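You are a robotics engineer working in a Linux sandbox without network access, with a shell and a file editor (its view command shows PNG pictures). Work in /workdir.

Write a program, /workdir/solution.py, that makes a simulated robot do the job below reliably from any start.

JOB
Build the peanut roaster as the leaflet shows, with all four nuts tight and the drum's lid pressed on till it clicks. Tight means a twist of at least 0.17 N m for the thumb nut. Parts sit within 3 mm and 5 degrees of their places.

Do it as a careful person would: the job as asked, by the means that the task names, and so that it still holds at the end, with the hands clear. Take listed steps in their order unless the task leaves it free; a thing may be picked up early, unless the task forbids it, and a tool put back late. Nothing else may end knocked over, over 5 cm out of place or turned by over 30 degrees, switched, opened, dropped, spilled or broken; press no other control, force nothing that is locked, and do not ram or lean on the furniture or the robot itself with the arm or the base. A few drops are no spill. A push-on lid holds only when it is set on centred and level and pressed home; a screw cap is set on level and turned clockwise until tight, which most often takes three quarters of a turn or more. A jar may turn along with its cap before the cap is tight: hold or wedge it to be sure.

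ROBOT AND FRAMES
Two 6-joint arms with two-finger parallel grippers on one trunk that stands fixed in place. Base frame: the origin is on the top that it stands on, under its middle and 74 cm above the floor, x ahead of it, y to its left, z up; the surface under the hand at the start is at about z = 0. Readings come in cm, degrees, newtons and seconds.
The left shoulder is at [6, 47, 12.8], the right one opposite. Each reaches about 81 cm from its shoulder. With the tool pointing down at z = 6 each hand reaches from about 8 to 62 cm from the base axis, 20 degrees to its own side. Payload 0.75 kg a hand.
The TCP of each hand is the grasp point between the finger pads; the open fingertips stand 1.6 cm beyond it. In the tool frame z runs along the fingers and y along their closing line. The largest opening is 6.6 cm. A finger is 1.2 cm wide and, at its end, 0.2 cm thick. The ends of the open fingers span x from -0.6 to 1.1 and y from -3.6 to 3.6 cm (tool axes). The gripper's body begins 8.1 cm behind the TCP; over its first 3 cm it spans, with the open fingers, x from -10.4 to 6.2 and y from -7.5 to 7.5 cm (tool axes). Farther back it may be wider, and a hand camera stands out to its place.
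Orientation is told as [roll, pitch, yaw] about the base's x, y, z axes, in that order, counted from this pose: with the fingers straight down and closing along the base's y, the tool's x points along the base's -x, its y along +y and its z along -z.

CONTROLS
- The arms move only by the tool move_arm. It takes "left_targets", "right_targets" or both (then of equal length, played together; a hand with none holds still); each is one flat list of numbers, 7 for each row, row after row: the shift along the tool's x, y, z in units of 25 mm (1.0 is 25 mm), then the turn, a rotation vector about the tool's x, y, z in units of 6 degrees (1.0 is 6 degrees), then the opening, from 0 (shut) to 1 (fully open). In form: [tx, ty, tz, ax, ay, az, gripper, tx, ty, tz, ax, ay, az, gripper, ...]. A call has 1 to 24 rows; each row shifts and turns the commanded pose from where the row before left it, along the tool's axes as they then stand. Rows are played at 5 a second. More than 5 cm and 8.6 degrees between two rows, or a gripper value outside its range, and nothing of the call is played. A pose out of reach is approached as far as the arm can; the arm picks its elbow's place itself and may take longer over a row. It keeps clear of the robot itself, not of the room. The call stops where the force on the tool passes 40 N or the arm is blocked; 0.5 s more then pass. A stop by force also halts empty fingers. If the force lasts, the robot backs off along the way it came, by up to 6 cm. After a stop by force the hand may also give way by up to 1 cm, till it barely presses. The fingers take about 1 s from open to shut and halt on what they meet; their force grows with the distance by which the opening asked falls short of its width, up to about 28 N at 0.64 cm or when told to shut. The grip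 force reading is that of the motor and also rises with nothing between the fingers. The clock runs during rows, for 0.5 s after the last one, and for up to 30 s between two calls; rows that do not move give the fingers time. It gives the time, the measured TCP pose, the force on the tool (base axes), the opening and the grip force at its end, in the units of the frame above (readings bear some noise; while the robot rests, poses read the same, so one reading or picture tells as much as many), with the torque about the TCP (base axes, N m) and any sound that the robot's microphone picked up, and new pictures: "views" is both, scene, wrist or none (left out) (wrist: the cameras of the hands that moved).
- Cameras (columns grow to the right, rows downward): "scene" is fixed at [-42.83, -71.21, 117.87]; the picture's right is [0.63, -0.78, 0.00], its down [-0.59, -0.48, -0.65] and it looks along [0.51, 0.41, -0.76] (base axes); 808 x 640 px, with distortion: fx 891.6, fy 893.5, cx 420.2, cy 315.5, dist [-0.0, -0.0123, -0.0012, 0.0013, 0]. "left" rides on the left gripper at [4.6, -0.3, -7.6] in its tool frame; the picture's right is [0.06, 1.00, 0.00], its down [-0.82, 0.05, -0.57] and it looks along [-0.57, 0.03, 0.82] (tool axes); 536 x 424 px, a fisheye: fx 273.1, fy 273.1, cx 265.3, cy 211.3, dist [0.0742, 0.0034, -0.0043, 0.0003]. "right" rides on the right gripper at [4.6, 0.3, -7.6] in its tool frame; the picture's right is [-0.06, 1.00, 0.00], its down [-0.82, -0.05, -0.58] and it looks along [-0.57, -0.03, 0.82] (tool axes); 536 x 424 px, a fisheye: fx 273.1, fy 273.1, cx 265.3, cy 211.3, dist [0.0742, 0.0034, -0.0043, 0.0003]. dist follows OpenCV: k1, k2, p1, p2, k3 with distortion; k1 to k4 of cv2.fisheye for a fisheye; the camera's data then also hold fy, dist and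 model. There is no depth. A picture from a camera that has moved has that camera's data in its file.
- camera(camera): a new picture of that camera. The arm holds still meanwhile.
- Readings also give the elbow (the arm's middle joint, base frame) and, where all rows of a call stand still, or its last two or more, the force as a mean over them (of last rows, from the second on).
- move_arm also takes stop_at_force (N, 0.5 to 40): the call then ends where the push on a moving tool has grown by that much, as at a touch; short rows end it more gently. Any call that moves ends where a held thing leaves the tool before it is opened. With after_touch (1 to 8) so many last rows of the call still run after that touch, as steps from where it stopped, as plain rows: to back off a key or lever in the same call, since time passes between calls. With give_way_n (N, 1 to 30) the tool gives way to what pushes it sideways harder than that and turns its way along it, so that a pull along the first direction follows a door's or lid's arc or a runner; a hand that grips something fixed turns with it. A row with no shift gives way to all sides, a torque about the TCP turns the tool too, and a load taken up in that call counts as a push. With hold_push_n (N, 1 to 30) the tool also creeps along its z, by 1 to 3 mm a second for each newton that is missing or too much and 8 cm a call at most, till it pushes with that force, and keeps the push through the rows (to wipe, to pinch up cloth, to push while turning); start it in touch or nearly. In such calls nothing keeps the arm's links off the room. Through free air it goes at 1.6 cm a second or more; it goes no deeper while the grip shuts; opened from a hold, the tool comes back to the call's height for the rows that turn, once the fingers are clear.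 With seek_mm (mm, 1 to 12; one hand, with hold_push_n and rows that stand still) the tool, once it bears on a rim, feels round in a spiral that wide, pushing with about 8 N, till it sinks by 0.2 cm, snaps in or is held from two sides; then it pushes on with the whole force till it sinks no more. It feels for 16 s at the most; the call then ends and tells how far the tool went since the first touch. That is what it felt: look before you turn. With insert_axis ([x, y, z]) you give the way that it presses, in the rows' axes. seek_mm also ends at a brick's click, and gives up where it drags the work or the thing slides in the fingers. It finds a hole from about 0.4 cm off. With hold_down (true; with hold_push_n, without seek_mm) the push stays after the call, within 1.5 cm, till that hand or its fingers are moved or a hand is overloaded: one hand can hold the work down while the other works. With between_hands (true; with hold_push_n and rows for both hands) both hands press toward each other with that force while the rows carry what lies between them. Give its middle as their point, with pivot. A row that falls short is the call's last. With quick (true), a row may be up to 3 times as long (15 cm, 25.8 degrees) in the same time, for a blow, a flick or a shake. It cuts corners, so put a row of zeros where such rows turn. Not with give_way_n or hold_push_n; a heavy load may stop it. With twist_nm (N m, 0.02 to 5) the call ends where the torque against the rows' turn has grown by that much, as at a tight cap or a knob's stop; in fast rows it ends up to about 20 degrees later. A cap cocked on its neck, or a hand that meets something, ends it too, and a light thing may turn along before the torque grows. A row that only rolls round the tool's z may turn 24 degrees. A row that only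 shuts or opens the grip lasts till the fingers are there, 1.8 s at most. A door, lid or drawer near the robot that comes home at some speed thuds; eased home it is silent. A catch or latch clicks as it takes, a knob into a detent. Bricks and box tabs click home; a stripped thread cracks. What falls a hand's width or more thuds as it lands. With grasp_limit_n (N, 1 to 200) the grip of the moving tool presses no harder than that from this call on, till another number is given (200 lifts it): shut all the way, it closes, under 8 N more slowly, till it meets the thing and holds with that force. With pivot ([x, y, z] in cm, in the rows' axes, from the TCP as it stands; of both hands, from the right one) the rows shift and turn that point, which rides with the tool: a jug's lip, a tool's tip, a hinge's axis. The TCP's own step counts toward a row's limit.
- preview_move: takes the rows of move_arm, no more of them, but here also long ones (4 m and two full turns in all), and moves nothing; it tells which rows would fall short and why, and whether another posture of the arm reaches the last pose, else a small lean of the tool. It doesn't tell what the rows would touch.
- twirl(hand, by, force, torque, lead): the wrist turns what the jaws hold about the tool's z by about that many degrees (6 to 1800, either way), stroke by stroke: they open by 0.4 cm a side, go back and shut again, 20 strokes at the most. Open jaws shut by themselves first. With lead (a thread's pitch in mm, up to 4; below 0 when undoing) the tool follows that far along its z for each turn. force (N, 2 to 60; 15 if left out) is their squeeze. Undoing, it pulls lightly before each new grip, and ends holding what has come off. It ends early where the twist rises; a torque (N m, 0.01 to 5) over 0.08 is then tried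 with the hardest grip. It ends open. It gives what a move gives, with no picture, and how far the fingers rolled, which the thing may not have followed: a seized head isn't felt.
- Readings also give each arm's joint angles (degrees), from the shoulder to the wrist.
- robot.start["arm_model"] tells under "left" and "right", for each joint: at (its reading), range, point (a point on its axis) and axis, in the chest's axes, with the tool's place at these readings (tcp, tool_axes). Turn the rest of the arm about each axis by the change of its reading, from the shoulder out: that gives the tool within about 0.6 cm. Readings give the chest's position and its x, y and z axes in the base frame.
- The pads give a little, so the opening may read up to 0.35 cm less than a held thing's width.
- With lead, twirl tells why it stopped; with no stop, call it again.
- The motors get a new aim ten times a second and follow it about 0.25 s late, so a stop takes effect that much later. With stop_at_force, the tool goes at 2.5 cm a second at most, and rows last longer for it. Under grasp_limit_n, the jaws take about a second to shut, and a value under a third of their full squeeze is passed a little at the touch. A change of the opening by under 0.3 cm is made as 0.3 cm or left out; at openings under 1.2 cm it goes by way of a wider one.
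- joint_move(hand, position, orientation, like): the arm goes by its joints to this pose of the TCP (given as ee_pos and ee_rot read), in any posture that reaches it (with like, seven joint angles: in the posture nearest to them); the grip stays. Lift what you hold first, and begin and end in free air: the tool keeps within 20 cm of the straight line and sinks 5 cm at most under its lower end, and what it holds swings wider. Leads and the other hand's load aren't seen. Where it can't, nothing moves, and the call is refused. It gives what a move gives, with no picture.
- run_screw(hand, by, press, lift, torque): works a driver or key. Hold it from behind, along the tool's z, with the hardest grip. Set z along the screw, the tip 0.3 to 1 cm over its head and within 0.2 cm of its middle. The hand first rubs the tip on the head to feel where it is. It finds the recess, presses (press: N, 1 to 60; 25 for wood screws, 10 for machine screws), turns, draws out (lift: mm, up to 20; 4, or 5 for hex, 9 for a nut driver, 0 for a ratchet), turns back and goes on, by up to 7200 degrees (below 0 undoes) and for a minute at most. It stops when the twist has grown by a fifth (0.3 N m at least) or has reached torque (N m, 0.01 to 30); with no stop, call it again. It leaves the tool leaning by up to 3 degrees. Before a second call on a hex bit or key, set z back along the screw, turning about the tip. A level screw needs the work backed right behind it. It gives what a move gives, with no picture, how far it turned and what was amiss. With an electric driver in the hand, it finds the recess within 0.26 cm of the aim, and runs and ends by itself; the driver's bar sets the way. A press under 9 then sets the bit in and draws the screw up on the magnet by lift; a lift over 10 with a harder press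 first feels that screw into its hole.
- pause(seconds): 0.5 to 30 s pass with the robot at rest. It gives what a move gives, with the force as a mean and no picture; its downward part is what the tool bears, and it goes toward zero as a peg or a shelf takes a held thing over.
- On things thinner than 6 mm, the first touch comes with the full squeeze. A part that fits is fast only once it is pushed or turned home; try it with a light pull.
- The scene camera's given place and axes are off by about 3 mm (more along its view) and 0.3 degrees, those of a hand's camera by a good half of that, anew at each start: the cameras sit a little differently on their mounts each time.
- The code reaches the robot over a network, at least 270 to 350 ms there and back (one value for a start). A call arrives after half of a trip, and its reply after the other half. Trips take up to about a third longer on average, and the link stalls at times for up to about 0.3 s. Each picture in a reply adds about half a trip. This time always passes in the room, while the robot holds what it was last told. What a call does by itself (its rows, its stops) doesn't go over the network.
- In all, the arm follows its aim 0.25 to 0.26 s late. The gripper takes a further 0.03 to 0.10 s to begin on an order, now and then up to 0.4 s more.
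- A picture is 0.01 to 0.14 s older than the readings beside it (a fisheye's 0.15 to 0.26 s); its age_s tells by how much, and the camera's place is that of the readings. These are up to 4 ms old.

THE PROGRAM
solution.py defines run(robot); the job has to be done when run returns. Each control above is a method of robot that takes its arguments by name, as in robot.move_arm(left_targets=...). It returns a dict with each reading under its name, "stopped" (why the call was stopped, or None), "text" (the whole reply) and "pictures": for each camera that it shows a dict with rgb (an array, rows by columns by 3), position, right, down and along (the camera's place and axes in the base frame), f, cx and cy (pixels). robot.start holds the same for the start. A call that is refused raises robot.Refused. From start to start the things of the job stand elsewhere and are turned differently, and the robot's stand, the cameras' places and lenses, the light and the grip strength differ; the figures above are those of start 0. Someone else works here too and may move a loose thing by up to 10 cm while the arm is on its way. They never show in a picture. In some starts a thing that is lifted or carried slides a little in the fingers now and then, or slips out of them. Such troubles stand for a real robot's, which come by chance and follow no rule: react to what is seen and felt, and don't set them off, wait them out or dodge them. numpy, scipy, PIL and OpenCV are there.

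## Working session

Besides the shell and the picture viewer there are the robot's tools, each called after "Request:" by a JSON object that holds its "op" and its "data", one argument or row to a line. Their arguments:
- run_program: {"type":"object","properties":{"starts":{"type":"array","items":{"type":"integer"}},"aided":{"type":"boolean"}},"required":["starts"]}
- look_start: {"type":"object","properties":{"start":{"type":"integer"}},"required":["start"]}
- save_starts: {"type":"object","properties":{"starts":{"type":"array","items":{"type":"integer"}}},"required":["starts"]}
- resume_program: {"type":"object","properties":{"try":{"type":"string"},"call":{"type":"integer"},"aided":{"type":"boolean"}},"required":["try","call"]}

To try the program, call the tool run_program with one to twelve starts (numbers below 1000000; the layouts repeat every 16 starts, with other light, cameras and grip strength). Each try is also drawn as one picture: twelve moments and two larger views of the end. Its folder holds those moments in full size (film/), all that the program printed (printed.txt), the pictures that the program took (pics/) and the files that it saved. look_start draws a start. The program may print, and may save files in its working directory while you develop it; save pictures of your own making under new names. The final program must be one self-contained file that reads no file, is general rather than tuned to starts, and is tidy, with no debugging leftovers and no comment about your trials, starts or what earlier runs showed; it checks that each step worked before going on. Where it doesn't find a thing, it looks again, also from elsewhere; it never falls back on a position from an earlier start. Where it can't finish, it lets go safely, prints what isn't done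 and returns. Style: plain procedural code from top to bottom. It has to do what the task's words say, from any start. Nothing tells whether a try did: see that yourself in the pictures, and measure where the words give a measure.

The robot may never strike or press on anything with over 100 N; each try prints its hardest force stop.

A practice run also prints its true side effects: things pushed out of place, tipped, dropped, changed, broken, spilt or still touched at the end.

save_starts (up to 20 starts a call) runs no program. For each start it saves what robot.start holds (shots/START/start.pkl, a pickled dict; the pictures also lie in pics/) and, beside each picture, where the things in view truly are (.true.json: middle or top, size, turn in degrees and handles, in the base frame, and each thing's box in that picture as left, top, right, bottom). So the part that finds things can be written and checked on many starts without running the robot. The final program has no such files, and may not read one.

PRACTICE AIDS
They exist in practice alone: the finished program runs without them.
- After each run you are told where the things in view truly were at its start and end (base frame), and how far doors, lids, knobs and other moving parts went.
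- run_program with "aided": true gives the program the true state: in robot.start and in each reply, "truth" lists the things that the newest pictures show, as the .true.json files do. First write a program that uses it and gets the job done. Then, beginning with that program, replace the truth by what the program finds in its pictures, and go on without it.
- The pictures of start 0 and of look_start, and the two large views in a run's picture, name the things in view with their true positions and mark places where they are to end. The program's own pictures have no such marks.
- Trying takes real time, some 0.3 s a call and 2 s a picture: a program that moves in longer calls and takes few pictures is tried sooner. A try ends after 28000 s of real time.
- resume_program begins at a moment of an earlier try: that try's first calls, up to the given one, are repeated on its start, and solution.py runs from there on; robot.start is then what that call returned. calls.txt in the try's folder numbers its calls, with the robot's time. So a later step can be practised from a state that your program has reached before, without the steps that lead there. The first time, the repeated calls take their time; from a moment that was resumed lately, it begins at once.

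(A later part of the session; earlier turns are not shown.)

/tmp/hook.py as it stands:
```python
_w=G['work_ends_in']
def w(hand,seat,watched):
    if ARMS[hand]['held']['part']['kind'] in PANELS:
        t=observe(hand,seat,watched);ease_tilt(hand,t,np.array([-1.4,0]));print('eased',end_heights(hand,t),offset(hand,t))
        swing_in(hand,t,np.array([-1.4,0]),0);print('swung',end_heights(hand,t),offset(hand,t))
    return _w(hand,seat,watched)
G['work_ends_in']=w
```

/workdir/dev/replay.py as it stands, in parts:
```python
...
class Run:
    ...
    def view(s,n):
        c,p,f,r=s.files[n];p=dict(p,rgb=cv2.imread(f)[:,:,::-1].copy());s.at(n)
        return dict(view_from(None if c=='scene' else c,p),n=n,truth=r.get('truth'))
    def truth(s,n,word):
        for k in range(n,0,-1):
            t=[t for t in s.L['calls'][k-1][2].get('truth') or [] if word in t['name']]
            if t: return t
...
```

```bash
cd /workdir && cat src/i_act.py
```

```text
# ---------------------------------------------------------------- the survey

SURVEY = np.array([[10, -15, 105, -20, 115, -15], [15, -15, 110, -25, 90, -60], [5, 25, 65, -20, 100, -85],
                   [25, -15, 110, -35, 65, -145], [35, 0, 95, 15, 105, 20], [50, 15, 75, -15, 60, -125],
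                   [60, 15, 75, -10, 105, -30], [75, 10, 75, 0, 95, 75], [25, 30, 60, 35, 110, 70],
                   [25, 5, 100, 45, 60, 140], [55, -10, 95, 30, 65, 120]], float)
SURVEY_ORDER = {"left": (10, 9, 8, 7, 6, 5, 4, 0, 1, 2, 3, 0), "right": (0, 1, 2, 3, 0, 4, 5, 6, 7, 8, 9, 10)}


def find_base():
    """Look over the table with both hands, from other places too if the base does not show; gives the views and the base's pose."""
    for aside in (0, 6, 12):
        views = []
        drive({hand: [PARK * SIGNS[hand]] for hand in HANDS})
        for numbers in zip(*(SURVEY_ORDER[hand] for hand in HANDS)):
            drive({hand: [(SURVEY[number] + [0, 0, 0, aside, 0, aside]) * SIGNS[hand]] for hand, number in zip(HANDS, numbers)})
            views += [look(hand) for hand in HANDS]
        drive({hand: [PARK * SIGNS[hand]] for hand in HANDS})
        scene = look(None)
        frame = calibrate(views, scene)
        if frame is not None:
            return views + [scene], frame
    raise Trouble("the base is not to be seen")


def survey():
    """Calibrate the arms and find everything on the table."""
    views, frame = find_base()
    things = WORLD["things"]
    things.append({"kind": "base", "pose": frame, "seat": np.eye(4)})
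    WORLD["edge"] = find_table_edge(views)
    WORLD["wall"] = WORLD["edge"] + 2.5
    things.append(find_leaflet(views, things))
    things += [find_board("rack", -1, views, things), find_board("cradle", 1, views, things)]
    things += find_racked_panels(things[2], views, things)
    for kind, count in COUNTS.items():
        tried = {}
        for _ in range(count - len(loose_parts(kind))):
            found = find_part(kind, views, known_but(), False, tried) or find_part(kind, views, known_but(), True, tried)
            things.append(found or {"kind": kind, "pose": np.eye(4), "lost": "anywhere"})


# ---------------------------------------------------------------- carrying


def base():
    return WORLD["things"][0]


def carried_along():
    """Bring the poses of held parts up to date."""
    for hand, arm in ARMS.items():
        if arm["held"]:
            arm["held"]["part"]["pose"] = tool_now(hand) @ arm["held"]["grip"]


def mark_lost(part):
    """Note that the part has to be looked for near its last pose."""
    part.pop("seat", None)
    part["lost"] = "near"


def check_grip(hand):
    """Raise Trouble where the part has left the fingers."""
    held = ARMS[hand]["held"]
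    carried_along()
    if held and (width_now(hand) < held["shut"] - max(0.12, 0.3 * held["shut"]) or "left the tool" in str(ROBOT["reply"]["stopped"])):
        ARMS[hand]["held"] = None
        mark_lost(held["part"])
        raise Trouble("the %s slipped out" % held["part"]["kind"])


def make_way(hand, goals):
    """Send the other arm off where it stands near this one at any of these joint readings."""
    other = other_hand(hand)
    bodies = arm_bodies(other, read_joints(other))
    if min(clearance(arm_bodies(hand, q), bodies, 4) for q in goals) < 4:
        travel(other, PARK * SIGNS[other])


def back_off(hand, corners):
    """Go back a little along a way on which the arm has met something, and keep farther off from now on."""
    WORLD["bumps"] += 1
    WORLD["wall"] -= 1.0 * (hand == "left" and "upper arm" in ROBOT["reply"]["stopped"])
    steps = [corners[0]] + short_rows(hand, corners[0], corners[1:], 2.0)
    reached = np.abs(np.array(steps) - read_joints(hand)).max(axis=1).argmin()
    move(hand, steps[max(reached - 4, 0):max(reached, 1)][::-1], 2.0, learnt=False)


def travel(hand, goal):
    """Take the arm by a free way to the joint readings goal."""
    if ARMS[hand]["astray"]:
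        regain_aim(hand)
    try:
        corners = route(hand, goal)
    except Trouble:
        other = other_hand(hand)
        if ARMS[other]["held"] or np.abs(read_joints(other) - PARK * SIGNS[other]).max() < 5:
            raise
        move(other, route(other, PARK * SIGNS[other]), learnt=False)
        corners = route(hand, goal)
    ARMS[hand]["lag"], start = np.zeros(6), read_joints(hand)
    arrived = move(hand, corners)
    check_grip(hand)
    if not arrived:
        reason = ROBOT["reply"]["stopped"]
        if reason:
            back_off(hand, [start] + corners)
        raise Trouble("the %s arm did not arrive: %s" % (hand, reason or "out of reach"))
    learn_lag(hand, 0.6)


def rise(hand, height, stride=2.0):
    """Lift the hand, straight up as far as it can."""
    move(hand, [lifted(hand, read_joints(hand), share * height) for share in (0.25, 0.5, 0.75, 1)], stride, learnt=False)
    check_grip(hand)


def withdraw(hand, way):
    """Take the open fingers off a part in this direction, and lift them."""
    if way[2] < 0.99:
        move(hand, line(hand, tool_now(hand), shift(*3 * way) @ tool_now(hand)), 1.5, learnt=False)
    rise(hand, LIFT + 1)


def look_at_part(hand, part, doubt, reach):
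    """Measure a part from the hand's camera; tells whether it is still about where it was."""
    kind, view, known = part["kind"], look(hand), known_but(part)
    shape, colour = SHAPES[kind], evidence(view, COLOURS[kind], known)
    blockers = blockers_near(known, part["pose"][:3, 3], shape["radius"] + 4)
    starts = [part["pose"], slide_jointly([view], [colour], shape, part["pose"], reach, [0], blockers)[1]]
    fit = best_fit([view], shape, starts, doubt, blockers, prior=part["pose"])
    merit = fit["score"] + 0.3 * colour_fit([view], [colour], shape, fit["pose"])
    note("look", kind, "merit", merit, fit["score"], "moved", pose_step(inv(part["pose"]) @ fit["pose"]))
    if merit > 0.5:
        part["pose"] = fit["pose"]
    return merit > 0.5


def grasp_miss(hand, part, grasp):
    return pose_step(inv(part["pose"] @ grasp["frame"]) @ tool_now(hand))


def reach_for(hand, part, grasp, back):
    """Bring the open fingers round the part, coming from this shift away; tells whether the part is still there."""
    for attempt in range(4):
        tool = part["pose"] @ grasp["frame"]
        start = shift(*(back * (1 if attempt == 0 else 0.6))) @ tool
        move(hand, [joints_to(hand, shift(*back * 0.5) @ start)] * (attempt == 0) + [joints_to(hand, start)], 1.2)
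        if attempt == 0:
            learn_lag(hand, 0.6)
        arrived = move(hand, line(hand, start, tool), 1.0)
        if not look_at_part(hand, part, [0.25, 0.25, 0.1, 1.5, 1.5, 3], 0.4):
            return False
        miss = grasp_miss(hand, part, grasp)
        note("reach", part["kind"], miss, ROBOT["reply"][hand + "_ft_force"])
        landed = miss[2] < -0.6 and norm(ROBOT["reply"][hand + "_ft_force"]) > 15
        if landed or not arrived or np.all(np.abs(miss[:3]) < [0.22, 0.3, 0.22]):
            break
        learn_lag(hand, 0.6)
    return norm(miss[:3]) < 0.7


def press_down(hand, tool, depth, force):
    """Lower the hand in small steps, from this pose and by so much at the most, till it bears with this force; gives the pose asked last."""
    free = ROBOT["reply"][hand + "_ft_force"][2]
    for _ in range(round(depth / 0.15)):
        tool = shift(z=-0.15) @ tool
        move(hand, [joints_to(hand, tool)], 0.5)
        note("  press", tool_now(hand)[2, 3] - tool[2, 3], ROBOT["reply"][hand + "_ft_force"][2] - free)
        if ROBOT["reply"][hand + "_ft_force"][2] > free + force:
            break
    return tool


def close_on(hand, part, grasp):
    """Shut the fingers on the part and check that they have it."""
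    set_fingers(hand, 0)
    note("shut", part["kind"], width_now(hand), ROBOT["reply"][hand + "_finger_force"])
    if not -0.45 < width_now(hand) - grasp["width"] < 0.4 or width_now(hand) < 0.04:
        set_fingers(hand, grasp["width"] + 1.5)
        return False
    grip = inv(tool_now(hand)) @ part["pose"]
    miss = pose_step(grip @ grasp["frame"])
    grip = step_pose(miss * [1, 0, 1, 0, 1, 0]) @ inv(grasp["frame"])
    ARMS[hand]["held"] = dict(grasp, part=part, grip=grip, shut=width_now(hand), failures=0, origin=part["pose"])
    return True


def go_above(hand, tool):
    """Take the open hand to where its camera looks down on this pose of the tool."""
    low, obstacles = joints_to(hand, tool), surroundings()
    ARMS[hand]["opening"] = OPEN
    heights = [lifted(hand, low, height) for height in (4.5, 7, 10, 13)]
    above = max(heights, key=lambda q: min(clearance(arm_bodies(hand, q), obstacles, 1), body_room(hand, tool_at(hand, q)) - 0.5))
    make_way(hand, [low, above])
    travel(hand, above)


def take(part, plan):
    """Shut the hand on a part by the planned grasp; tells whether it was there."""
    hand, grasp = plan["hand"], plan["grasp"]
    go_above(hand, shift(*2 * plan["way in"]) @ part["pose"] @ grasp["frame"])
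    if not look_at_part(hand, part, [0.5, 0.5, 0.12, 3, 3, 5], 0.8):
        return False
    ARMS[hand]["opening"] = plan["opening"]
    if reach_for(hand, part, grasp, 3 * plan["way in"]):
        if grasp["shallow"] and part["kind"] in PANELS:
            press_down(hand, part["pose"] @ grasp["frame"], 0.6, 5)
        if close_on(hand, part, grasp):
            return True
    withdraw(hand, plan["way in"])
    return False


def pick(part, plan):
    """Take a loose part and lift it."""
    part.setdefault("misses", []).append(part["pose"] @ plan["grasp"]["frame"])
    if not take(part, plan):
        mark_lost(part)
        raise Trouble("the %s was not where it had been seen" % part["kind"])
    part.update(misses=[], doubts=0)
    rise(plan["hand"], LIFT + 1)


def let_go(plan):
    carried_along()
    ARMS[plan["hand"]]["held"] = None
    set_fingers(plan["hand"], plan["release"])
    withdraw(plan["hand"], plan["way out"])


def check_slide(hand, grip):
    """Raise Trouble where the part has left this grip by so much that its way has to be planned anew."""
    held = ARMS[hand]["held"]
    change = pose_step(held["grip"] @ inv(grip))
    if norm(change[:3]) > 0.9 or norm(change[3:]) > 9:
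        raise Trouble("the %s has slid in the fingers" % held["part"]["kind"])


def put_down(part, plan):
    """Set a held part down for a while."""
    hand, grip = plan["hand"], ARMS[plan["hand"]]["held"]["grip"]
    above = joints_to(hand, shift(z=LIFT) @ tool_for(hand, plan["target"]))
    make_way(hand, [above, joints_to(hand, tool_for(hand, plan["target"]))])
    travel(hand, above)
    measure_held(hand, [look(hand), look(None)])
    check_slide(hand, grip)
    tool = tool_for(hand, plan["target"])
    move(hand, line(hand, shift(z=LIFT) @ tool, shift(z=-0.25) @ tool), 1.0)
    check_grip(hand)
    let_go(plan)
    part["pose"] = plan["target"]
    if plan["target"][2, 2] < 0.999:
        mark_lost(part)


def set_aside(hand):
    """Put down a part that cannot go on as it is held."""
    held = ARMS[hand]["held"]
    part = held["part"]
    turns = [pose(turn=DOWN) @ spin(y=lean) @ held["grip"] for lean in (0, -30, 30, -55, 55)]
    stops = [stop for place in free_spots(part, 5) for turn in turns for stop in stops_at(part, place, turn)]
    back = [held["origin"]] * int(held["origin"][2, 3] < 9 and part["kind"] not in PANELS)
    low = [stop for stop in stops if apply(stop, SHAPES[part["kind"]]["middle"])[2] < 4]
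    for choices in filter(None, [low + back, stops] + [[shift(z=height) @ stop for stop in stops] for height in (0.5, 1, 2)]):
        plan = plan_direct(part, picks_of(part, None), choices, False)
        if plan["cost"] < np.inf:
            put_down(part, plan)
            mark_lost(part)
            return
    raise Trouble("there is no place to put the %s down" % part["kind"])


def drag(part):
    """Draw a part that cannot be taken into the open, with the shut fingers pressed on it."""
    hand, tool, aside = plan_drag(part)
    go_above(hand, shift(z=2) @ tool)
    tool = inv(part["pose"]) @ tool
    there = look_at_part(hand, part, [0.5, 0.5, 0.12, 3, 3, 5], 0.8)
    mark_lost(part)
    if there:
        over, near = (shift(z=height) @ part["pose"] @ tool for height in (3, 0.45))
        set_fingers(hand, 0)
        move(hand, [joints_to(hand, over)], 1.2)
        move(hand, line(hand, over, near), 0.8)
        pressed = press_down(hand, near, 1.35, 6)
        move(hand, line(hand, pressed, shift(*aside) @ pressed), 0.5)
        rise(hand, LIFT + 1)
        part["pose"] = shift(*aside) @ part["pose"]


def hand_over(part, plan):
    """Pass a held part to the other hand."""
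    giver, taker, grasp = plan["hand"], other_hand(plan["hand"]), plan["taken"]
    goal = joints_to(giver, tool_for(giver, plan["meeting"]))
    make_way(giver, [goal])
    travel(giver, goal)
    grip = ARMS[giver]["held"]["grip"]
    measure_held(giver, [look(giver), look(None)])
    check_slide(giver, grip)
    ARMS[taker]["opening"] = OPEN
    travel(taker, joints_to(taker, part["pose"] @ grasp["frame"] @ shift(z=-6)))
    check_grip(giver)
    given, back = ARMS[giver]["held"], -3 * (part["pose"] @ grasp["frame"])[:3, 2]
    taken = look_at_part(taker, part, [0.5, 0.5, 0.5, 3, 3, 3], 0.8)
    if not taken:
        measure_held(giver, [look(giver), look(taker)])
    else:
        ARMS[taker]["opening"] = min(grasp["width"] + 2, OPEN)
        taken = reach_for(taker, part, grasp, back) and close_on(taker, part, grasp)
    leaver = giver if taken else taker
    if taken:
        ARMS[giver]["held"] = None
        set_fingers(giver, given["width"] + 1.5)
    move(leaver, line(leaver, tool_now(leaver), tool_now(leaver) @ shift(z=-5)), 1.5, learnt=False)
    check_grip(other_hand(leaver))
    if not taken:
        raise Trouble("the %s hand could not take the %s" % (taker, part["kind"]))


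# ---------------------------------------------------------------- looking for lost parts


def watch_poses(hand, centre, elevations, distances):
    """Tool poses from which the hand's camera looks at the centre."""
    cameras = []
    for azimuth in range(0, 360, 20):
        for elevation in elevations:
            for distance in distances:
                facing = shift(*centre) @ spin(z=azimuth) @ spin(y=-elevation) @ shift(x=distance) @ spin(y=-90) @ spin(z=90)
                cameras += [facing @ spin(z=roll) @ spin(x=-14) for roll in range(0, 360, 45)]
    return np.array(cameras) @ inv(ARMS[hand]["mount"])


def visit(hand, q):
    """Take a free hand to these joint readings; tells whether it got there."""
    try:
        make_way(hand, [q])
        travel(hand, q)
    except Trouble:
        return False
    return True


def views_round(centre, elevations, distances):
    """Look at a place from three sides."""
    views, obstacles, hand = [], surroundings(), min(HANDS, key=lambda hand: norm(SHOULDERS[hand] - centre))
    ARMS[hand]["opening"] = OPEN
    tools = watch_poses(hand, centre, elevations, distances)
    joints, sights = joints_to(hand, tools), unit(centre - (tools @ ARMS[hand]["mount"])[:, :3, 3])
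    costs = strain(hand, tools) + sights[:, 2]
    for _ in range(3):
        _, at = cheapest(costs + np.abs(joints - read_joints(hand)).max(axis=1) / 150,
                         lambda number: 0 if clearance(arm_bodies(hand, joints[number]), obstacles, 4) >= 4 else np.inf)
        if at:
            views += [look(hand)] if visit(hand, joints[at]) else []
            costs = costs + 3 * np.exp(-(norm(sights - sights[at], axis=1) / 0.6) ** 2)
    return views


def views_all_over():
    """Go through the poses of the survey again, as far as they are free."""
    views = []
    for hand in HANDS:
        ARMS[hand]["opening"] = OPEN
        views += [look(hand) for q in SURVEY * SIGNS[hand] if clearance(arm_bodies(hand, q), surroundings(), 2) >= 2 and visit(hand, q)]
        visit(hand, PARK * SIGNS[hand])
    return views


def seek(part):
    """Look for a lost part: near its last place or, once that has failed, all over the table."""
    kind, views, found = part["kind"], [], None
    centre = middle_of(part) * [1, 1, 0] + 2 * UP
    if part["lost"] == "anywhere":
        found = best_find(kind, views_all_over())
        centre = middle_of(found) if found else None
    for elevations, distances in (((50, 65, 80), (25, 30)), ((40, 55, 70), (22, 27, 34))) if centre is not None else ():
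        views += views_round(centre, elevations, distances)
        found = best_find(kind, views) or found
        if found and is_sure(found, kind) and norm(middle_of(found) - centre) < 12:
            break
        centre = middle_of(found) if found else centre + [0.5, 0.5, 1]
    note("FOUND", kind, *((found["merit"], found["pose"][:3, 3], "tilt", angle_between(found["pose"][:3, 2], UP), truth_miss(found)) if found else ("nothing",)))
    part.update({"pose": found["pose"], "lost": None} if found else {"lost": "anywhere"})


def best_find(kind, views):
    """The likeliest part of this kind that the views and the scene camera show besides the known ones, or None."""
    views = views + [look(None)]
    found = [find_part(kind, views, known_but(), False, {})]
    if not found[0] or not is_sure(found[0], kind):
        found.append(find_part(kind, views, known_but(), True, {}))
    return max(filter(None, found), key=lambda fit: fit["merit"], default=None)


def find_lost(kind):
    """Look for the lost parts of a kind; all over the table only when no other is at hand."""
    for where in ("near", "anywhere"):
        for part in WORLD["things"]:
            if part["kind"] == kind and part.get("lost") == where and (where == "near" or not loose_parts(kind)):
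                seek(part)
    if not loose_parts(kind):
        raise Trouble("no %s is to be seen" % kind)


# ---------------------------------------------------------------- measuring at the roaster

ON_TABLE = [1, 1, 0.003, 0.01, 0.01, 3]


def mounted():
    return [thing for thing in WORLD["things"] if "seat" in thing and not holder_of(thing)]


def post_watcher(holder, part, frame, ways):
    """Put the free hand where its camera sees the part at this pose and stays clear of the holder at the joint readings ways."""
    hand, shape = other_hand(holder), SHAPES[part["kind"]]
    points = apply(frame, shape["skin"][::max(1, len(shape["skin"]) // 60)])
    points = np.vstack([points, points - ENTRY[part["kind"]] * 0.3 * UP - UP * HOVER])
    centre, tool = points.mean(axis=0), true_tool(ARMS[holder]["errors"], holder, ways[0])
    ARMS[hand]["opening"] = OPEN
    tools = np.vstack([watch_poses(hand, centre, (25, 40, 55), (19, 24, 30)), [tool_now(hand)]])
    joints, eyes = joints_to(hand, tools), (tools @ ARMS[hand]["mount"])[:, :3, 3]
    sight = unit(centre - eyes)
    costs = 0.3 * strain(hand, tools) + norm(centre - eyes, axis=1) / 10 - 1.0 * np.minimum(np.abs(sight @ tool[:3, int(part["kind"] != "nut")]), 0.7)
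    costs += np.minimum(np.abs(joints - joints[-1]).max(axis=1) / 60, 0.5) + np.abs(joints - joints[-1]).max(axis=1) / 300
    near, arm = surroundings(), [each for q in ways + [read_joints(holder)] for each in arm_bodies(holder, q)]
    hiding = finger_frames(tool, ARMS[holder]["held"]["width"]) + [(PALM, tool)] + blockers_near(mounted(), centre, 10)

    def hindrance(number):
        view = {"camera": tools[number] @ ARMS[hand]["mount"], "robot": finger_frames(tools[number], OPEN), **ARMS[hand]["optics"]}
        shown = np.mean(in_picture(view, pixels_of(view, points), 25) & unhidden(view, points, hiding))
        bodies = arm_bodies(hand, joints[number])
        return 4 * (1 - shown) if shown > 0.1 and clearance(bodies, near, 2.5) >= 2.5 and clearance(bodies, arm, 3) >= 3 else np.inf

    for _ in range(3):
        _, at = cheapest(costs, hindrance, slack=0.9)
        if not at:
            break
        try:
            if at[0] < len(tools) - 1:
                travel(hand, joints[at])
            return True
        except Trouble:
            costs[np.abs(joints - joints[at]).max(axis=1) < 25] = np.inf
    return False


def roaster_shape():
    """The base and all that is fixed on it."""
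    return joined([(SHAPES[thing["kind"]], thing["seat"]) for thing in mounted() if thing["kind"] not in ("drum", "lid")])


def place_roaster(frame):
    for thing in mounted():
        thing["pose"] = frame @ thing["seat"]


def look_for_roaster(views, blockers):
    """Search a wider space for the roaster, with the scene camera too; gives its likeliest pose."""
    whole, before, views = roaster_shape(), base()["pose"], [look(None)] + views
    found = sorted((slide_jointly(views[:1], [None], whole, before @ spin(z=yaw), 11, [0], blockers) for yaw in range(-45, 46, 3)), key=lambda found: -found[0])
    starts = [slide_jointly(views, [None] * len(views), whole, frame, 1.2, [0], blockers)[1] for _, frame in found[:4]]
    return best_fit(views, whole, starts, ON_TABLE, blockers)["pose"]


def register(views, blockers):
    """Find the roaster in the views, and set their cameras right by it; tells whether it has been moved."""
    whole, before = roaster_shape(), base()["pose"]
    blockers = blockers + [(SHAPES[thing["kind"]], thing["pose"]) for thing in mounted() if thing["kind"] in ("drum", "lid")]
    starts = [before, slide_jointly(views, [None] * len(views), whole, before, 1.2, [0], blockers)[1]]
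    fit = best_fit(views, whole, starts[int(norm(starts[0] - starts[1]) < 0.2):], ON_TABLE, blockers, spreads=(4, 3, 2, 1.5))
    note("base", fit["score"], pose_step(inv(before) @ fit["pose"])[[0, 1, 5]])
    if fit["score"] < 0.45:
        wide = fit_shape(views, whole, look_for_roaster(views, blockers), ON_TABLE, blockers, (4, 3, 2, 1.5))
        note("WIDE", wide["score"], pose_step(inv(before) @ wide["pose"])[[0, 1, 5]])
        fit = wide if wide["score"] > fit["score"] + 0.04 else fit
    place_roaster(fit["pose"])
    for view in views:
        own = fit_shape([view], whole, fit["pose"], [0.15, 0.15, 0.15, 0.25, 0.25, 0.25], blockers, (3, 2, 1.5, 1, 1, 1))
        note("  cam", view["hand"], own["score"], round(own["length"]), pose_step(inv(fit["pose"]) @ own["pose"]))
        view["camera"] = fit["pose"] @ inv(own["pose"]) @ view["camera"]
    change = pose_step(inv(before) @ fit["pose"])
    return norm(change[:2]) > 2 or abs(change[5]) > 8


def measure_held(hand, views, doubtful=True):
    """Find how the part lies in the fingers; if doubtful, it may also have swung far or be upside down."""
    held, tool = ARMS[hand]["held"], tool_now(hand)
    part, expected, tip = held["part"], tool @ held["grip"], tool @ shift(0.35, 0, 1)
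    shape, blockers = SHAPES[part["kind"]], blockers_near(known_but(part), expected[:3, 3], 12)
    maps = [evidence(view, COLOURS[part["kind"]], known_but(part)) for view in views]

    edge_on = part["kind"] in PANELS and all(view["hand"] != other_hand(hand) for view in views)

    def fit_from(starts, prior, looseness=1.0):
        return best_fit(views, shape, starts, looseness * np.array([0.6, 0.2, 0.6, 1, 10, 1]), blockers, axes=tool[:3, :3], prior=prior)

    def swung(angles, reach):
        frames = [tip @ spin(y=angle) @ inv(tip) @ expected for angle in angles]
        slid = [slide_jointly(views, maps, shape, frame, reach, np.linspace(-reach, reach, 5), blockers) for frame in frames]
        best = [frame for _, frame in sorted(slid, key=lambda found: -found[0])[:2]]
        return [shift(*tool[:3, 1] * (tool[:3, 1] @ (expected - frame)[:3, 3])) @ frame for frame in best]

    steady = fit_from([expected], expected, 0.1 if edge_on else 1.0)
    slid = fit_from(swung((0, -5, 5, -10, 10, -18, 18, -30, 30), 0.65), expected)
    fit = slid if slid["score"] > steady["score"] + (0.1 if edge_on else 0.03) else steady
    others = [fit_from([start], start) for start in swung(range(-96, 97, 6), 1.3)] if doubtful and fit["score"] < 0.42 else []
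    if doubtful and part["kind"] in FLIPS and not (part["kind"] == "lid" and held["final"]):
        others.append(fit_from([fit["pose"] @ FLIPS[part["kind"]]], fit["pose"] @ FLIPS[part["kind"]]))
    note("held", part["kind"], fit["score"], round(fit["length"]), "grip change", pose_step(inv(tip) @ fit["pose"] @ inv(expected) @ tip), np.array([o["score"] for o in others]))
    fit = max([dict(fit, score=fit["score"] + 0.07)] + others, key=lambda fit: fit["score"])
    held["grip"], part["pose"] = inv(tool) @ fit["pose"], fit["pose"]


def refit(views, thing, doubt=(0.2, 0.2, 0.2, 2, 2, 2), start=None):
    """Measure a thing on the roaster anew."""
    blockers = blockers_near(known_but(thing), thing["pose"][:3, 3], 12)
    return fit_shape(views, SHAPES[thing["kind"]], thing["pose"] if start is None else start, doubt, blockers, (2, 2, 1.5, 1, 1, 1))


def seat_now(kind, seat, views):
    """Where a part of this kind is to go, by the thing that takes it."""
    wanted = base()["pose"] @ seat
    hosts = [thing for thing in mounted() if thing["kind"] == HOSTS.get(kind, "base")]
    hosts = hosts if kind == "drum" else sorted(hosts, key=lambda thing: norm(thing["pose"][:3, 3] - wanted[:3, 3]))[:1]
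    frames = [refit(views, host)["pose"] @ inv(host.get("meant", np.eye(4))) @ seat for host in hosts]
    if kind == "drum":
        ends = [apply(frame, apply(inv(seat) @ host["meant"], [0, 0, 1.33])) for frame, host in zip(frames, hosts)]
        return pose(np.mean(ends, axis=0), wanted[:3, :3]) @ spin(z=wrap(heading(ends[0] - ends[1]) - heading(wanted[:3, 0]), 180))
    return frames[0] if kind == "lid" else pose(frames[0][:3, 3]) @ spin(z=heading(frames[0][:3, 0]))


HOVER = 1.0
HOSTS = {"bar": "pan", "bearing": "bridge", "drum": "bearing", "lid": "drum"}


def nearest_target(kind, seat, frame):
    """The pose in the seat that takes the least turn from this one."""
    if kind in ROUND:
        swing = np.cross(frame[:3, 2], seat[:3, 2])
        return pose(seat[:3, 3], spin(*np.degrees(np.arcsin(norm(swing))) * unit(swing))[:3, :3] @ frame[:3, :3])
    return max(targets_for(kind, seat), key=lambda target: np.trace(target[:3, :3].T @ frame[:3, :3]))


def miss_from(target, frame):
    """How a pose lies from the target: along it, across it and above it, and turned about these directions."""
    level = pose(target[:3, 3]) @ spin(z=heading(target[:3, 0]))
    return pose_step(inv(level) @ frame @ inv(target) @ level)


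def observe(hand, seat, watched, doubtful=False):
    """Look at the held part and its seat; gives the pose that the part is to have."""
    part = ARMS[hand]["held"]["part"]
    carried_along()
    views = [look(each) for each in (hand, other_hand(hand))[:1 + watched]]
    if register(views, [(SHAPES[part["kind"]], part["pose"])]):
        raise Trouble("the roaster has been moved")
    measure_held(hand, views, doubtful)
    target = nearest_target(part["kind"], seat_now(part["kind"], seat, views), part["pose"])
    note("  off", miss_from(target, part["pose"]))
    return target
```

```bash
cd /workdir && cat src/j_fit.py src/z_run.py && cat dev/replay.py
```

```text
# ---------------------------------------------------------------- feeling parts into their seats
# The big joints stick by several millimetres. So the shoulder alone bears down while the wrist alone searches.

BEAR = 0.45
HALF_SPANS = {"bar": 4.25, "long": 8.35, "short": 5.35, "bridge": POST_Y}


def offset(hand, target):
    """How the held part lies from the target, by the arm's readings."""
    carried_along()
    return miss_from(target, ARMS[hand]["held"]["part"]["pose"])


def tool_for(hand, frame):
    return frame @ inv(ARMS[hand]["held"]["grip"])


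def joint_effects(hand, target, grip):
    """How a degree of each joint shifts and turns what is held in this grip, in the target's axes."""
    q = read_joints(hand)
    steps = [miss_from(target, true_tool(ARMS[hand]["errors"], hand, q + nudge) @ grip) for nudge in np.vstack([np.zeros(6), 0.1 * np.eye(6)])]
    return 10 * (np.array(steps[1:]) - steps[0]).T


def take_up_slack(hand):
    """Note how far each joint's aim has to lead for it to turn one way or the other."""
    arm, q = ARMS[hand], read_joints(hand)
    arm["usual lead"] = np.array([0.1 * way - droop(hand, q, way * np.ones(6)) for way in (-1, 1)])
    arm["lead"] = arm["usual lead"].copy()
    arm["lead"][1, 1] = np.clip(arm["aim"][1] - q[1], arm["lead"][1, 1], arm["lead"][1, 1] + 0.3)


def slide(hand, target, spot, height):
    """Bear down toward this height over the target, and slide the part to the spot: along, across and turned."""
    arm, q, now = ARMS[hand], read_joints(hand), offset(hand, target)
    effects, turn = joint_effects(hand, target, arm["held"]["grip"]), np.zeros(6)
    if spot is not None:
        turn[3:] = np.clip(np.linalg.solve(effects[[0, 1, 5], 3:], spot - now[[0, 1, 5]]), -3, 3)
    way = np.sign(turn) * (np.abs(turn) > 0.04)
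    sides = (way > 0).astype(int), np.arange(6)
    aim = np.where(way != 0, q + turn + arm["lead"][sides], arm["aim"])
    aim[1] = q[1] + arm["lead"][1, 1] + (height - now[2] - effects[2] @ turn) / effects[2, 1]
    drive({hand: [aim]}, 0.13 if spot is not None else 0.2)
    check_grip(hand)
    after = read_joints(hand)
    lead = arm["aim"] - after + 0.15 * way * ((after - q) * way < 0.04)
    usual = arm["usual lead"][sides]
    arm["lead"][sides] = np.where(way != 0, np.clip(lead, usual - 1.2, usual + 1.2), arm["lead"][sides])
    note("  slide", spot, height, "->", offset(hand, target), "F", ROBOT["reply"][hand + "_ft_force"], "aim-q", arm["aim"] - after, "dq", after - q, tru(hand))
    return offset(hand, target)[2]


def touch_down(hand, target, entry):
    """Lower the part till it bears on the rim of its seat or sinks in; gives its height."""
    take_up_slack(hand)
    height = slide(hand, target, None, entry - BEAR)
    for _ in range(4):
        if height < entry + 0.12:
            break
        ARMS[hand]["lead"][1, 1] += 0.15
        before, height = height, slide(hand, target, None, entry - BEAR)
        if before - 0.04 < height < entry + 0.4:
            ARMS[hand]["lead"][1, 1] -= 0.15
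            break
    return height


def has_sunk(hand, target, top):
    """Whether the part has sunk from this height on the rim; a short part has to show it by going on."""
    kind, height = ARMS[hand]["held"]["part"]["kind"], offset(hand, target)[2]
    enough = max(ENTRY[kind] - 0.38, 0.14)
    return height < enough or height < top - 0.17 and (kind in HALF_SPANS or slide(hand, target, None, height - 0.65) < enough)


def search(hand, target, top):
    """Sweep the part to and fro on the rim, which it meets at the height top; tells whether it sank."""
    side, harder = 1 if offset(hand, target)[1] > 0 else -1, 0.06 if ARMS[hand]["held"]["part"]["kind"] in PANELS else 0.1
    for number, along in enumerate((0, 0.1, -0.1, 0.03, 0.2, -0.2)):
        for across in (0.25 * side, -0.25 * side):
            slide(hand, target, np.array([along, across, 0]), top - BEAR - harder * number)
            if norm(offset(hand, target)[:2]) > 1.0:
                return False
            if has_sunk(hand, target, top):
                return True
        side = -side
    return False


def work_onto_stud(hand, seat, watched):
    """Nudge a nut that bears on its stud till the tip is in its hole, looking each time; gives the target, or None."""
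    for number in range(8):
        target = observe(hand, seat, watched)
        miss = offset(hand, target)
        if norm(miss[:2]) < 0.2 and miss[2] < ENTRY["nut"] - 0.2:
            return target
        if norm(miss[:2]) > 0.5:
            break
        spot = np.r_[-0.05 * unit(miss[:2]), miss[5]] if norm(miss[:2]) > 0.08 or number % 2 else None
        slide(hand, target, spot, ENTRY["nut"] - BEAR - 0.07 * number)
    return None


def end_heights(hand, target):
    part = ARMS[hand]["held"]["part"]
    half = HALF_SPANS.get(part["kind"], 0)
    return apply(inv(target) @ part["pose"], [[half, 0, 0], [-half, 0, 0]])[:, 2]


def swing_in(hand, target, ends, number):
    """With one end in its seat, push toward it and swing the other over its own; sweep a part that lies level."""
    low = np.sign(ends[1] - ends[0]) * (abs(ends[1] - ends[0]) > 0.25)
    half, height = HALF_SPANS[ARMS[hand]["held"]["part"]["kind"]], offset(hand, target)[2]
    along, bear = (0.17 * low, 0.3) if low else ((0, 0.12, -0.12)[number % 3], 0.55)
    for across in np.array([1, -1, 1]) * (0.13 if low else 0.18):
        slide(hand, target, np.array([along, across, -low * np.degrees(across / half)]), height - bear - 0.12 * number)


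def ease_tilt(hand, target, ends):
    """Raise the end of a panel that has sunk so deep that the other cannot enter."""
    kind, low = ARMS[hand]["held"]["part"]["kind"], np.sign(ends[1] - ends[0])
    frame = target @ shift(0.1 * low, 0, ENTRY[kind] - 0.25) @ spin(y=low * np.degrees(0.35 / HALF_SPANS[kind]))
    move(hand, [joints_to(hand, tool_for(hand, frame))], 0.3)
    check_grip(hand)
    take_up_slack(hand)
    note("  eased", offset(hand, target), tru(hand))


def work_ends_in(hand, seat, watched):
    """Work a long part that has begun to sink till both its ends are in, looking each time; gives the target, or None."""
    kind = ARMS[hand]["held"]["part"]["kind"]
    for number in range(7):
        target = observe(hand, seat, watched)
        depths, astray = ENTRY[kind] - end_heights(hand, target), np.abs(offset(hand, target)[:2]).max()
        note("ENDS", ENTRY[kind] - depths)
        if depths.min() > (0.45 if kind in PANELS else 0.2) and astray < 0.4:
            return target
        if astray > (0.45 if depths.max() > 0.6 else 0.9) or number == 6:
            break
        if depths.max() - depths.min() > 1.05 and depths.min() < 0.25 and kind in PANELS:
            ease_tilt(hand, target, -depths)
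        swing_in(hand, target, -depths, number)
    return None


def push_home(hand, target):
    """Take a part that has entered down to its seat; tells whether it got there."""
    height = offset(hand, target)[2]
    if ARMS[hand]["held"]["part"]["kind"] in PANELS:
        move(hand, [joints_to(hand, tool_for(hand, shift(z=height - 0.3) @ target))], 0.3)
    for _ in range(7):
        goal = max(height - 1.6, -0.4)
        move(hand, line(hand, tool_now(hand), tool_for(hand, shift(z=goal) @ target)), 0.5)
        check_grip(hand)
        before, height = height, offset(hand, target)[2]
        note("  home", offset(hand, target), ROBOT["reply"][hand + "_ft_force"], tru(hand))
        if height < 0.15 or height > before - 0.15:
            break
    return height < (0.45 if ARMS[hand]["held"]["part"]["kind"] == "nut" else 0.25)


def approach(hand, plan, seat):
    """Bring the held part over its seat, with the other hand watching; gives its target and whether it is watched."""
    part, target = ARMS[hand]["held"]["part"], plan["target"]
    kind = part["kind"]
    clear = ENTRY[kind] + (3.0 if kind in PANELS else 1.4)
    hover = joints_to(hand, tool_for(hand, shift(z=clear) @ target))
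    above = lifted(hand, hover, 2.5)
    make_way(hand, [hover, above])
    ways = [hover, above, lifted(hand, hover, 7), joints_to(hand, tool_for(hand, target))]
    watched = post_watcher(hand, part, shift(z=ENTRY[kind] + HOVER) @ target, ways)
    post, grip = read_joints(other_hand(hand)), ARMS[hand]["held"]["grip"]
    travel(hand, above)
    if not watched or np.abs(read_joints(other_hand(hand)) - post).max() > 3:
        watched = post_watcher(hand, part, shift(z=ENTRY[kind] + HOVER) @ target, ways)
    for attempt in range(3):
        move(hand, [lifted(hand, hover, 1.5), hover], 1.0)
        check_grip(hand)
        learn_lag(hand, 0.6)
        note("q", read_joints(hand))
        target = observe(hand, seat, watched, attempt == 0)
        check_slide(hand, grip)
        hover = joints_to(hand, tool_for(hand, shift(z=clear) @ target))
        miss = offset(hand, target)
        if norm(miss[:2]) < 0.6 and norm(miss[3:]) < 3:
            break
    return target, watched


def feel_in(hand, seat, target, watched):
    """Work the held part from above its seat into it; gives the target, or None where it did not go in."""
    kind = ARMS[hand]["held"]["part"]["kind"]
    entry, start = ENTRY[kind], target @ shift(y=0.5) if kind in PANELS else target
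    over = [tool_for(hand, shift(z=entry + rise) @ start) for rise in (2.8 if kind in PANELS else 1.4, 0.55)]
    move(hand, [joints_to(hand, shift(z=1.2) @ over[0]), joints_to(hand, over[0])] + line(hand, *over), 0.6)
    note("  near", offset(hand, target), ARMS[hand]["aim"] - read_joints(hand))
    top = touch_down(hand, target, entry)
    if top > entry + 0.4:
        return None
    if kind == "nut":
        return work_onto_stud(hand, seat, watched)
    if not has_sunk(hand, target, entry - 0.05) and not search(hand, target, top):
        return None
    return work_ends_in(hand, seat, watched) if kind in HALF_SPANS else target


def run(robot):
    connect(robot)
    steps = seats_in_order()
    try:
        survey()
        clear_round_base()
        while steps:
            mount(*steps[0])
            steps.pop(0)
    except Trouble as trouble:
        print("Stopped because %s. Not done: %s." % (trouble, ", ".join(kind for kind, _ in steps)))
    clear_hands()
"""load a run's views and a dump; all src loaded"""
import glob,pickle,os,sys
for _f in sorted(glob.glob('/workdir/src/[a-y]_*.py')): exec(open(_f).read())
exec(open('/workdir/dev/state.py').read())
_t=open('/workdir/dev/load.py').read().split('\n',2)[2];exec(_t)
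np.set_printoptions(suppress=True,linewidth=220,precision=2)
VERB=[1]
def note(*w):
    if VERB[0]: print(*[("%.2f"%x) if isinstance(x,float) else x for x in w])
class Run:
    def __init__(s,name):
        s.d=f'/workdir/runs/{name}';s.L=pickle.load(open(s.d+'/log.pkl','rb'));s.files={}
        fs={c:sorted(glob.glob(f'{s.d}/pics/*_{c}.png'),key=lambda f:int(os.path.basename(f).split('_')[0])) for c in ('left','right','scene')}
        first=s.L['start']
        if 'left' in first['pictures'] and first['time']<0.2:
            for c,p in first['pictures'].items(): p['rgb']=cv2.imread(fs[c].pop(0))[:,:,::-1].copy()
        else:
            first=pickle.load(open('/workdir/shots/%s/start.pkl'%name.split('start')[1],'rb'))
            for c in fs:
                k=sum(c in (r.get('pictures') or {}) for _,_,r in s.L['calls']);fs[c]=fs[c][len(fs[c])-k:]
        last=s.L['start'];s.replies={0:last}
        for i,(nm,kw,r) in enumerate(s.L['calls']):
            if 'time' in r: last=r
            s.replies[i+1]=last
            for c,p in (r.get('pictures') or {}).items(): s.files[i+1]=(c,p,fs[c].pop(0),r)
        connect(Fake(first));DEVLOG['calls']=s.L['calls']
    def dump(s,n):
        w,arms,hues,r=pickle.load(open(f'{s.d}/dump_{n}.pkl','rb'))
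        WORLD.update(w);TABLE_HUES.update(hues)
        for h in HANDS: ARMS[h].update(arms[h])
        ROBOT['reply']=s.replies[n]
    def at(s,n): ROBOT['reply']=s.replies[n]
    def view(s,n):
        c,p,f,r=s.files[n];p=dict(p,rgb=cv2.imread(f)[:,:,::-1].copy());s.at(n)
        return dict(view_from(None if c=='scene' else c,p),n=n,truth=r.get('truth'))
    def truth(s,n,word):
        for k in range(n,0,-1):
            t=[t for t in s.L['calls'][k-1][2].get('truth') or [] if word in t['name']]
            if t: return t
DEVLOG={'calls':[]}
def save(name,ims,cols=None):
    cols=cols or len(ims);ims=list(ims)+[np.zeros_like(ims[0])]*(-len(ims)%cols)
    cv2.imwrite(f'/workdir/viz/{name}.png',np.vstack([np.hstack(ims[i:i+cols]) for i in range(0,len(ims),cols)])[:,:,::-1])
```

```bash
cd /workdir && cat > /tmp/a.py <<'E'
exec(open('dev/replay.py').read())
R=Run('024_start14')
print([ (n,R.files[n][0]) for n in R.files if 100<n<160])
for n in (87,88,89,110,113,116,117,120,122,124,126,128,130,131,132,143,144):
    t=R.truth(n,'bar')
    if n in R.files: print(n,R.files[n][0],[(np.round(x['centre'],1).tolist(),x['tilt'],x['yaw']) for x in t if abs(x['centre'][1])<12])
print(R.truth(117,'pan'))
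ims=[R.view(n)['rgb'] if 'rgb' in R.view(n) else None for n in (116,117)]
print(R.view(116).keys())
E
python /tmp/a.py 2>&1 | tail -30
```

```text
[(103, 'right'), (104, 'left'), (109, 'right'), (110, 'left'), (112, 'right'), (113, 'left'), (116, 'left'), (117, 'right'), (120, 'right'), (122, 'right'), (124, 'right'), (125, 'scene'), (127, 'right'), (129, 'right'), (131, 'right'), (132, 'scene'), (134, 'right'), (137, 'right'), (143, 'right'), (144, 'left'), (155, 'right'), (156, 'left')]
88 left [([33.0, -3.2, 3.0], 0, -8.0)]
89 right [([33.0, -3.2, 3.0], 0, -8.0)]
110 left [([33.5, -0.1, 3.0], 0, 172.0), ([33.0, -3.3, 3.0], 0, -8.0)]
113 left [([33.5, -0.1, 3.0], 1, 172.0), ([33.0, -3.3, 3.0], 0, -8.0)]
116 left [([33.5, -0.1, 3.0], 0, 172.0), ([33.0, -3.3, 3.0], 0, -8.0)]
117 right [([33.5, -0.1, 3.0], 0, 172.0), ([33.0, -3.3, 3.0], 0, -8.0)]
120 right [([33.5, -0.1, 3.0], 0, 172.0), ([33.0, -3.3, 3.0], 0, -8.0)]
122 right [([33.5, -0.1, 3.0], 0, 172.0), ([33.0, -3.3, 3.0], 0, -8.0)]
124 right [([33.5, -0.1, 3.0], 0, 172.0), ([33.0, -3.3, 3.0], 0, -8.0)]
131 right [([33.5, -0.1, 3.0], 0, 172.0), ([33.0, -3.3, 3.0], 0, -8.0)]
132 scene [([33.5, -0.1, 3.0], 0, 172.0), ([33.0, -3.3, 3.0], 0, -8.0)]
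143 right [([33.4, 0.0, 5.4], 0, 172.0), ([33.5, -0.1, 3.0], 0, 172.0), ([33.0, -3.3, 3.0], 0, -8.0)]
144 left [([33.4, 0.0, 5.4], 0, 172.0), ([33.5, -0.1, 3.0], 0, 172.0), ([33.0, -3.3, 3.0], 0, -8.0)]
[{'name': 'ash pan', 'centre': [33.7, 1.4, 2.0], 'size': [14.5, 8.8, 2.0], 'yaw': -98.0, 'tilt': 0, 'foot_top_z': [1.0, 3.0]}, {'name': 'long side panel', 'centre': [42.0, -17.4, 3.6], 'size': [16.7, 0.3, 5.1], 'yaw': 0.0, 'tilt': 0, 'foot_top_z': [1.0, 6.1]}, {'name': 'short end panel', 'centre': [43.0, -25.0, 3.6], 'size': [10.7, 0.3, 5.1], 'yaw': 0.0, 'tilt': 0, 'foot_top_z': [1.0, 6.1]}, {'name': 'long side panel', 'centre': [42.0, -21.2, 3.6], 'size': [16.7, 0.3, 5.1], 'yaw': 0.0, 'tilt': 0, 'foot_top_z': [1.0, 6.1]}, {'name': 'short end panel', 'centre': [43.0, -28.8, 3.6], 'size': [10.7, 0.3, 5.1], 'yaw': 0.0, 'tilt': 0, 'foot_top_z': [1.0, 6.1]}]
dict_keys(['lens', 'tone', 'hand', 'postures', 'camera', 'robot', 'covered', 'tool', 'n', 'truth'])
```

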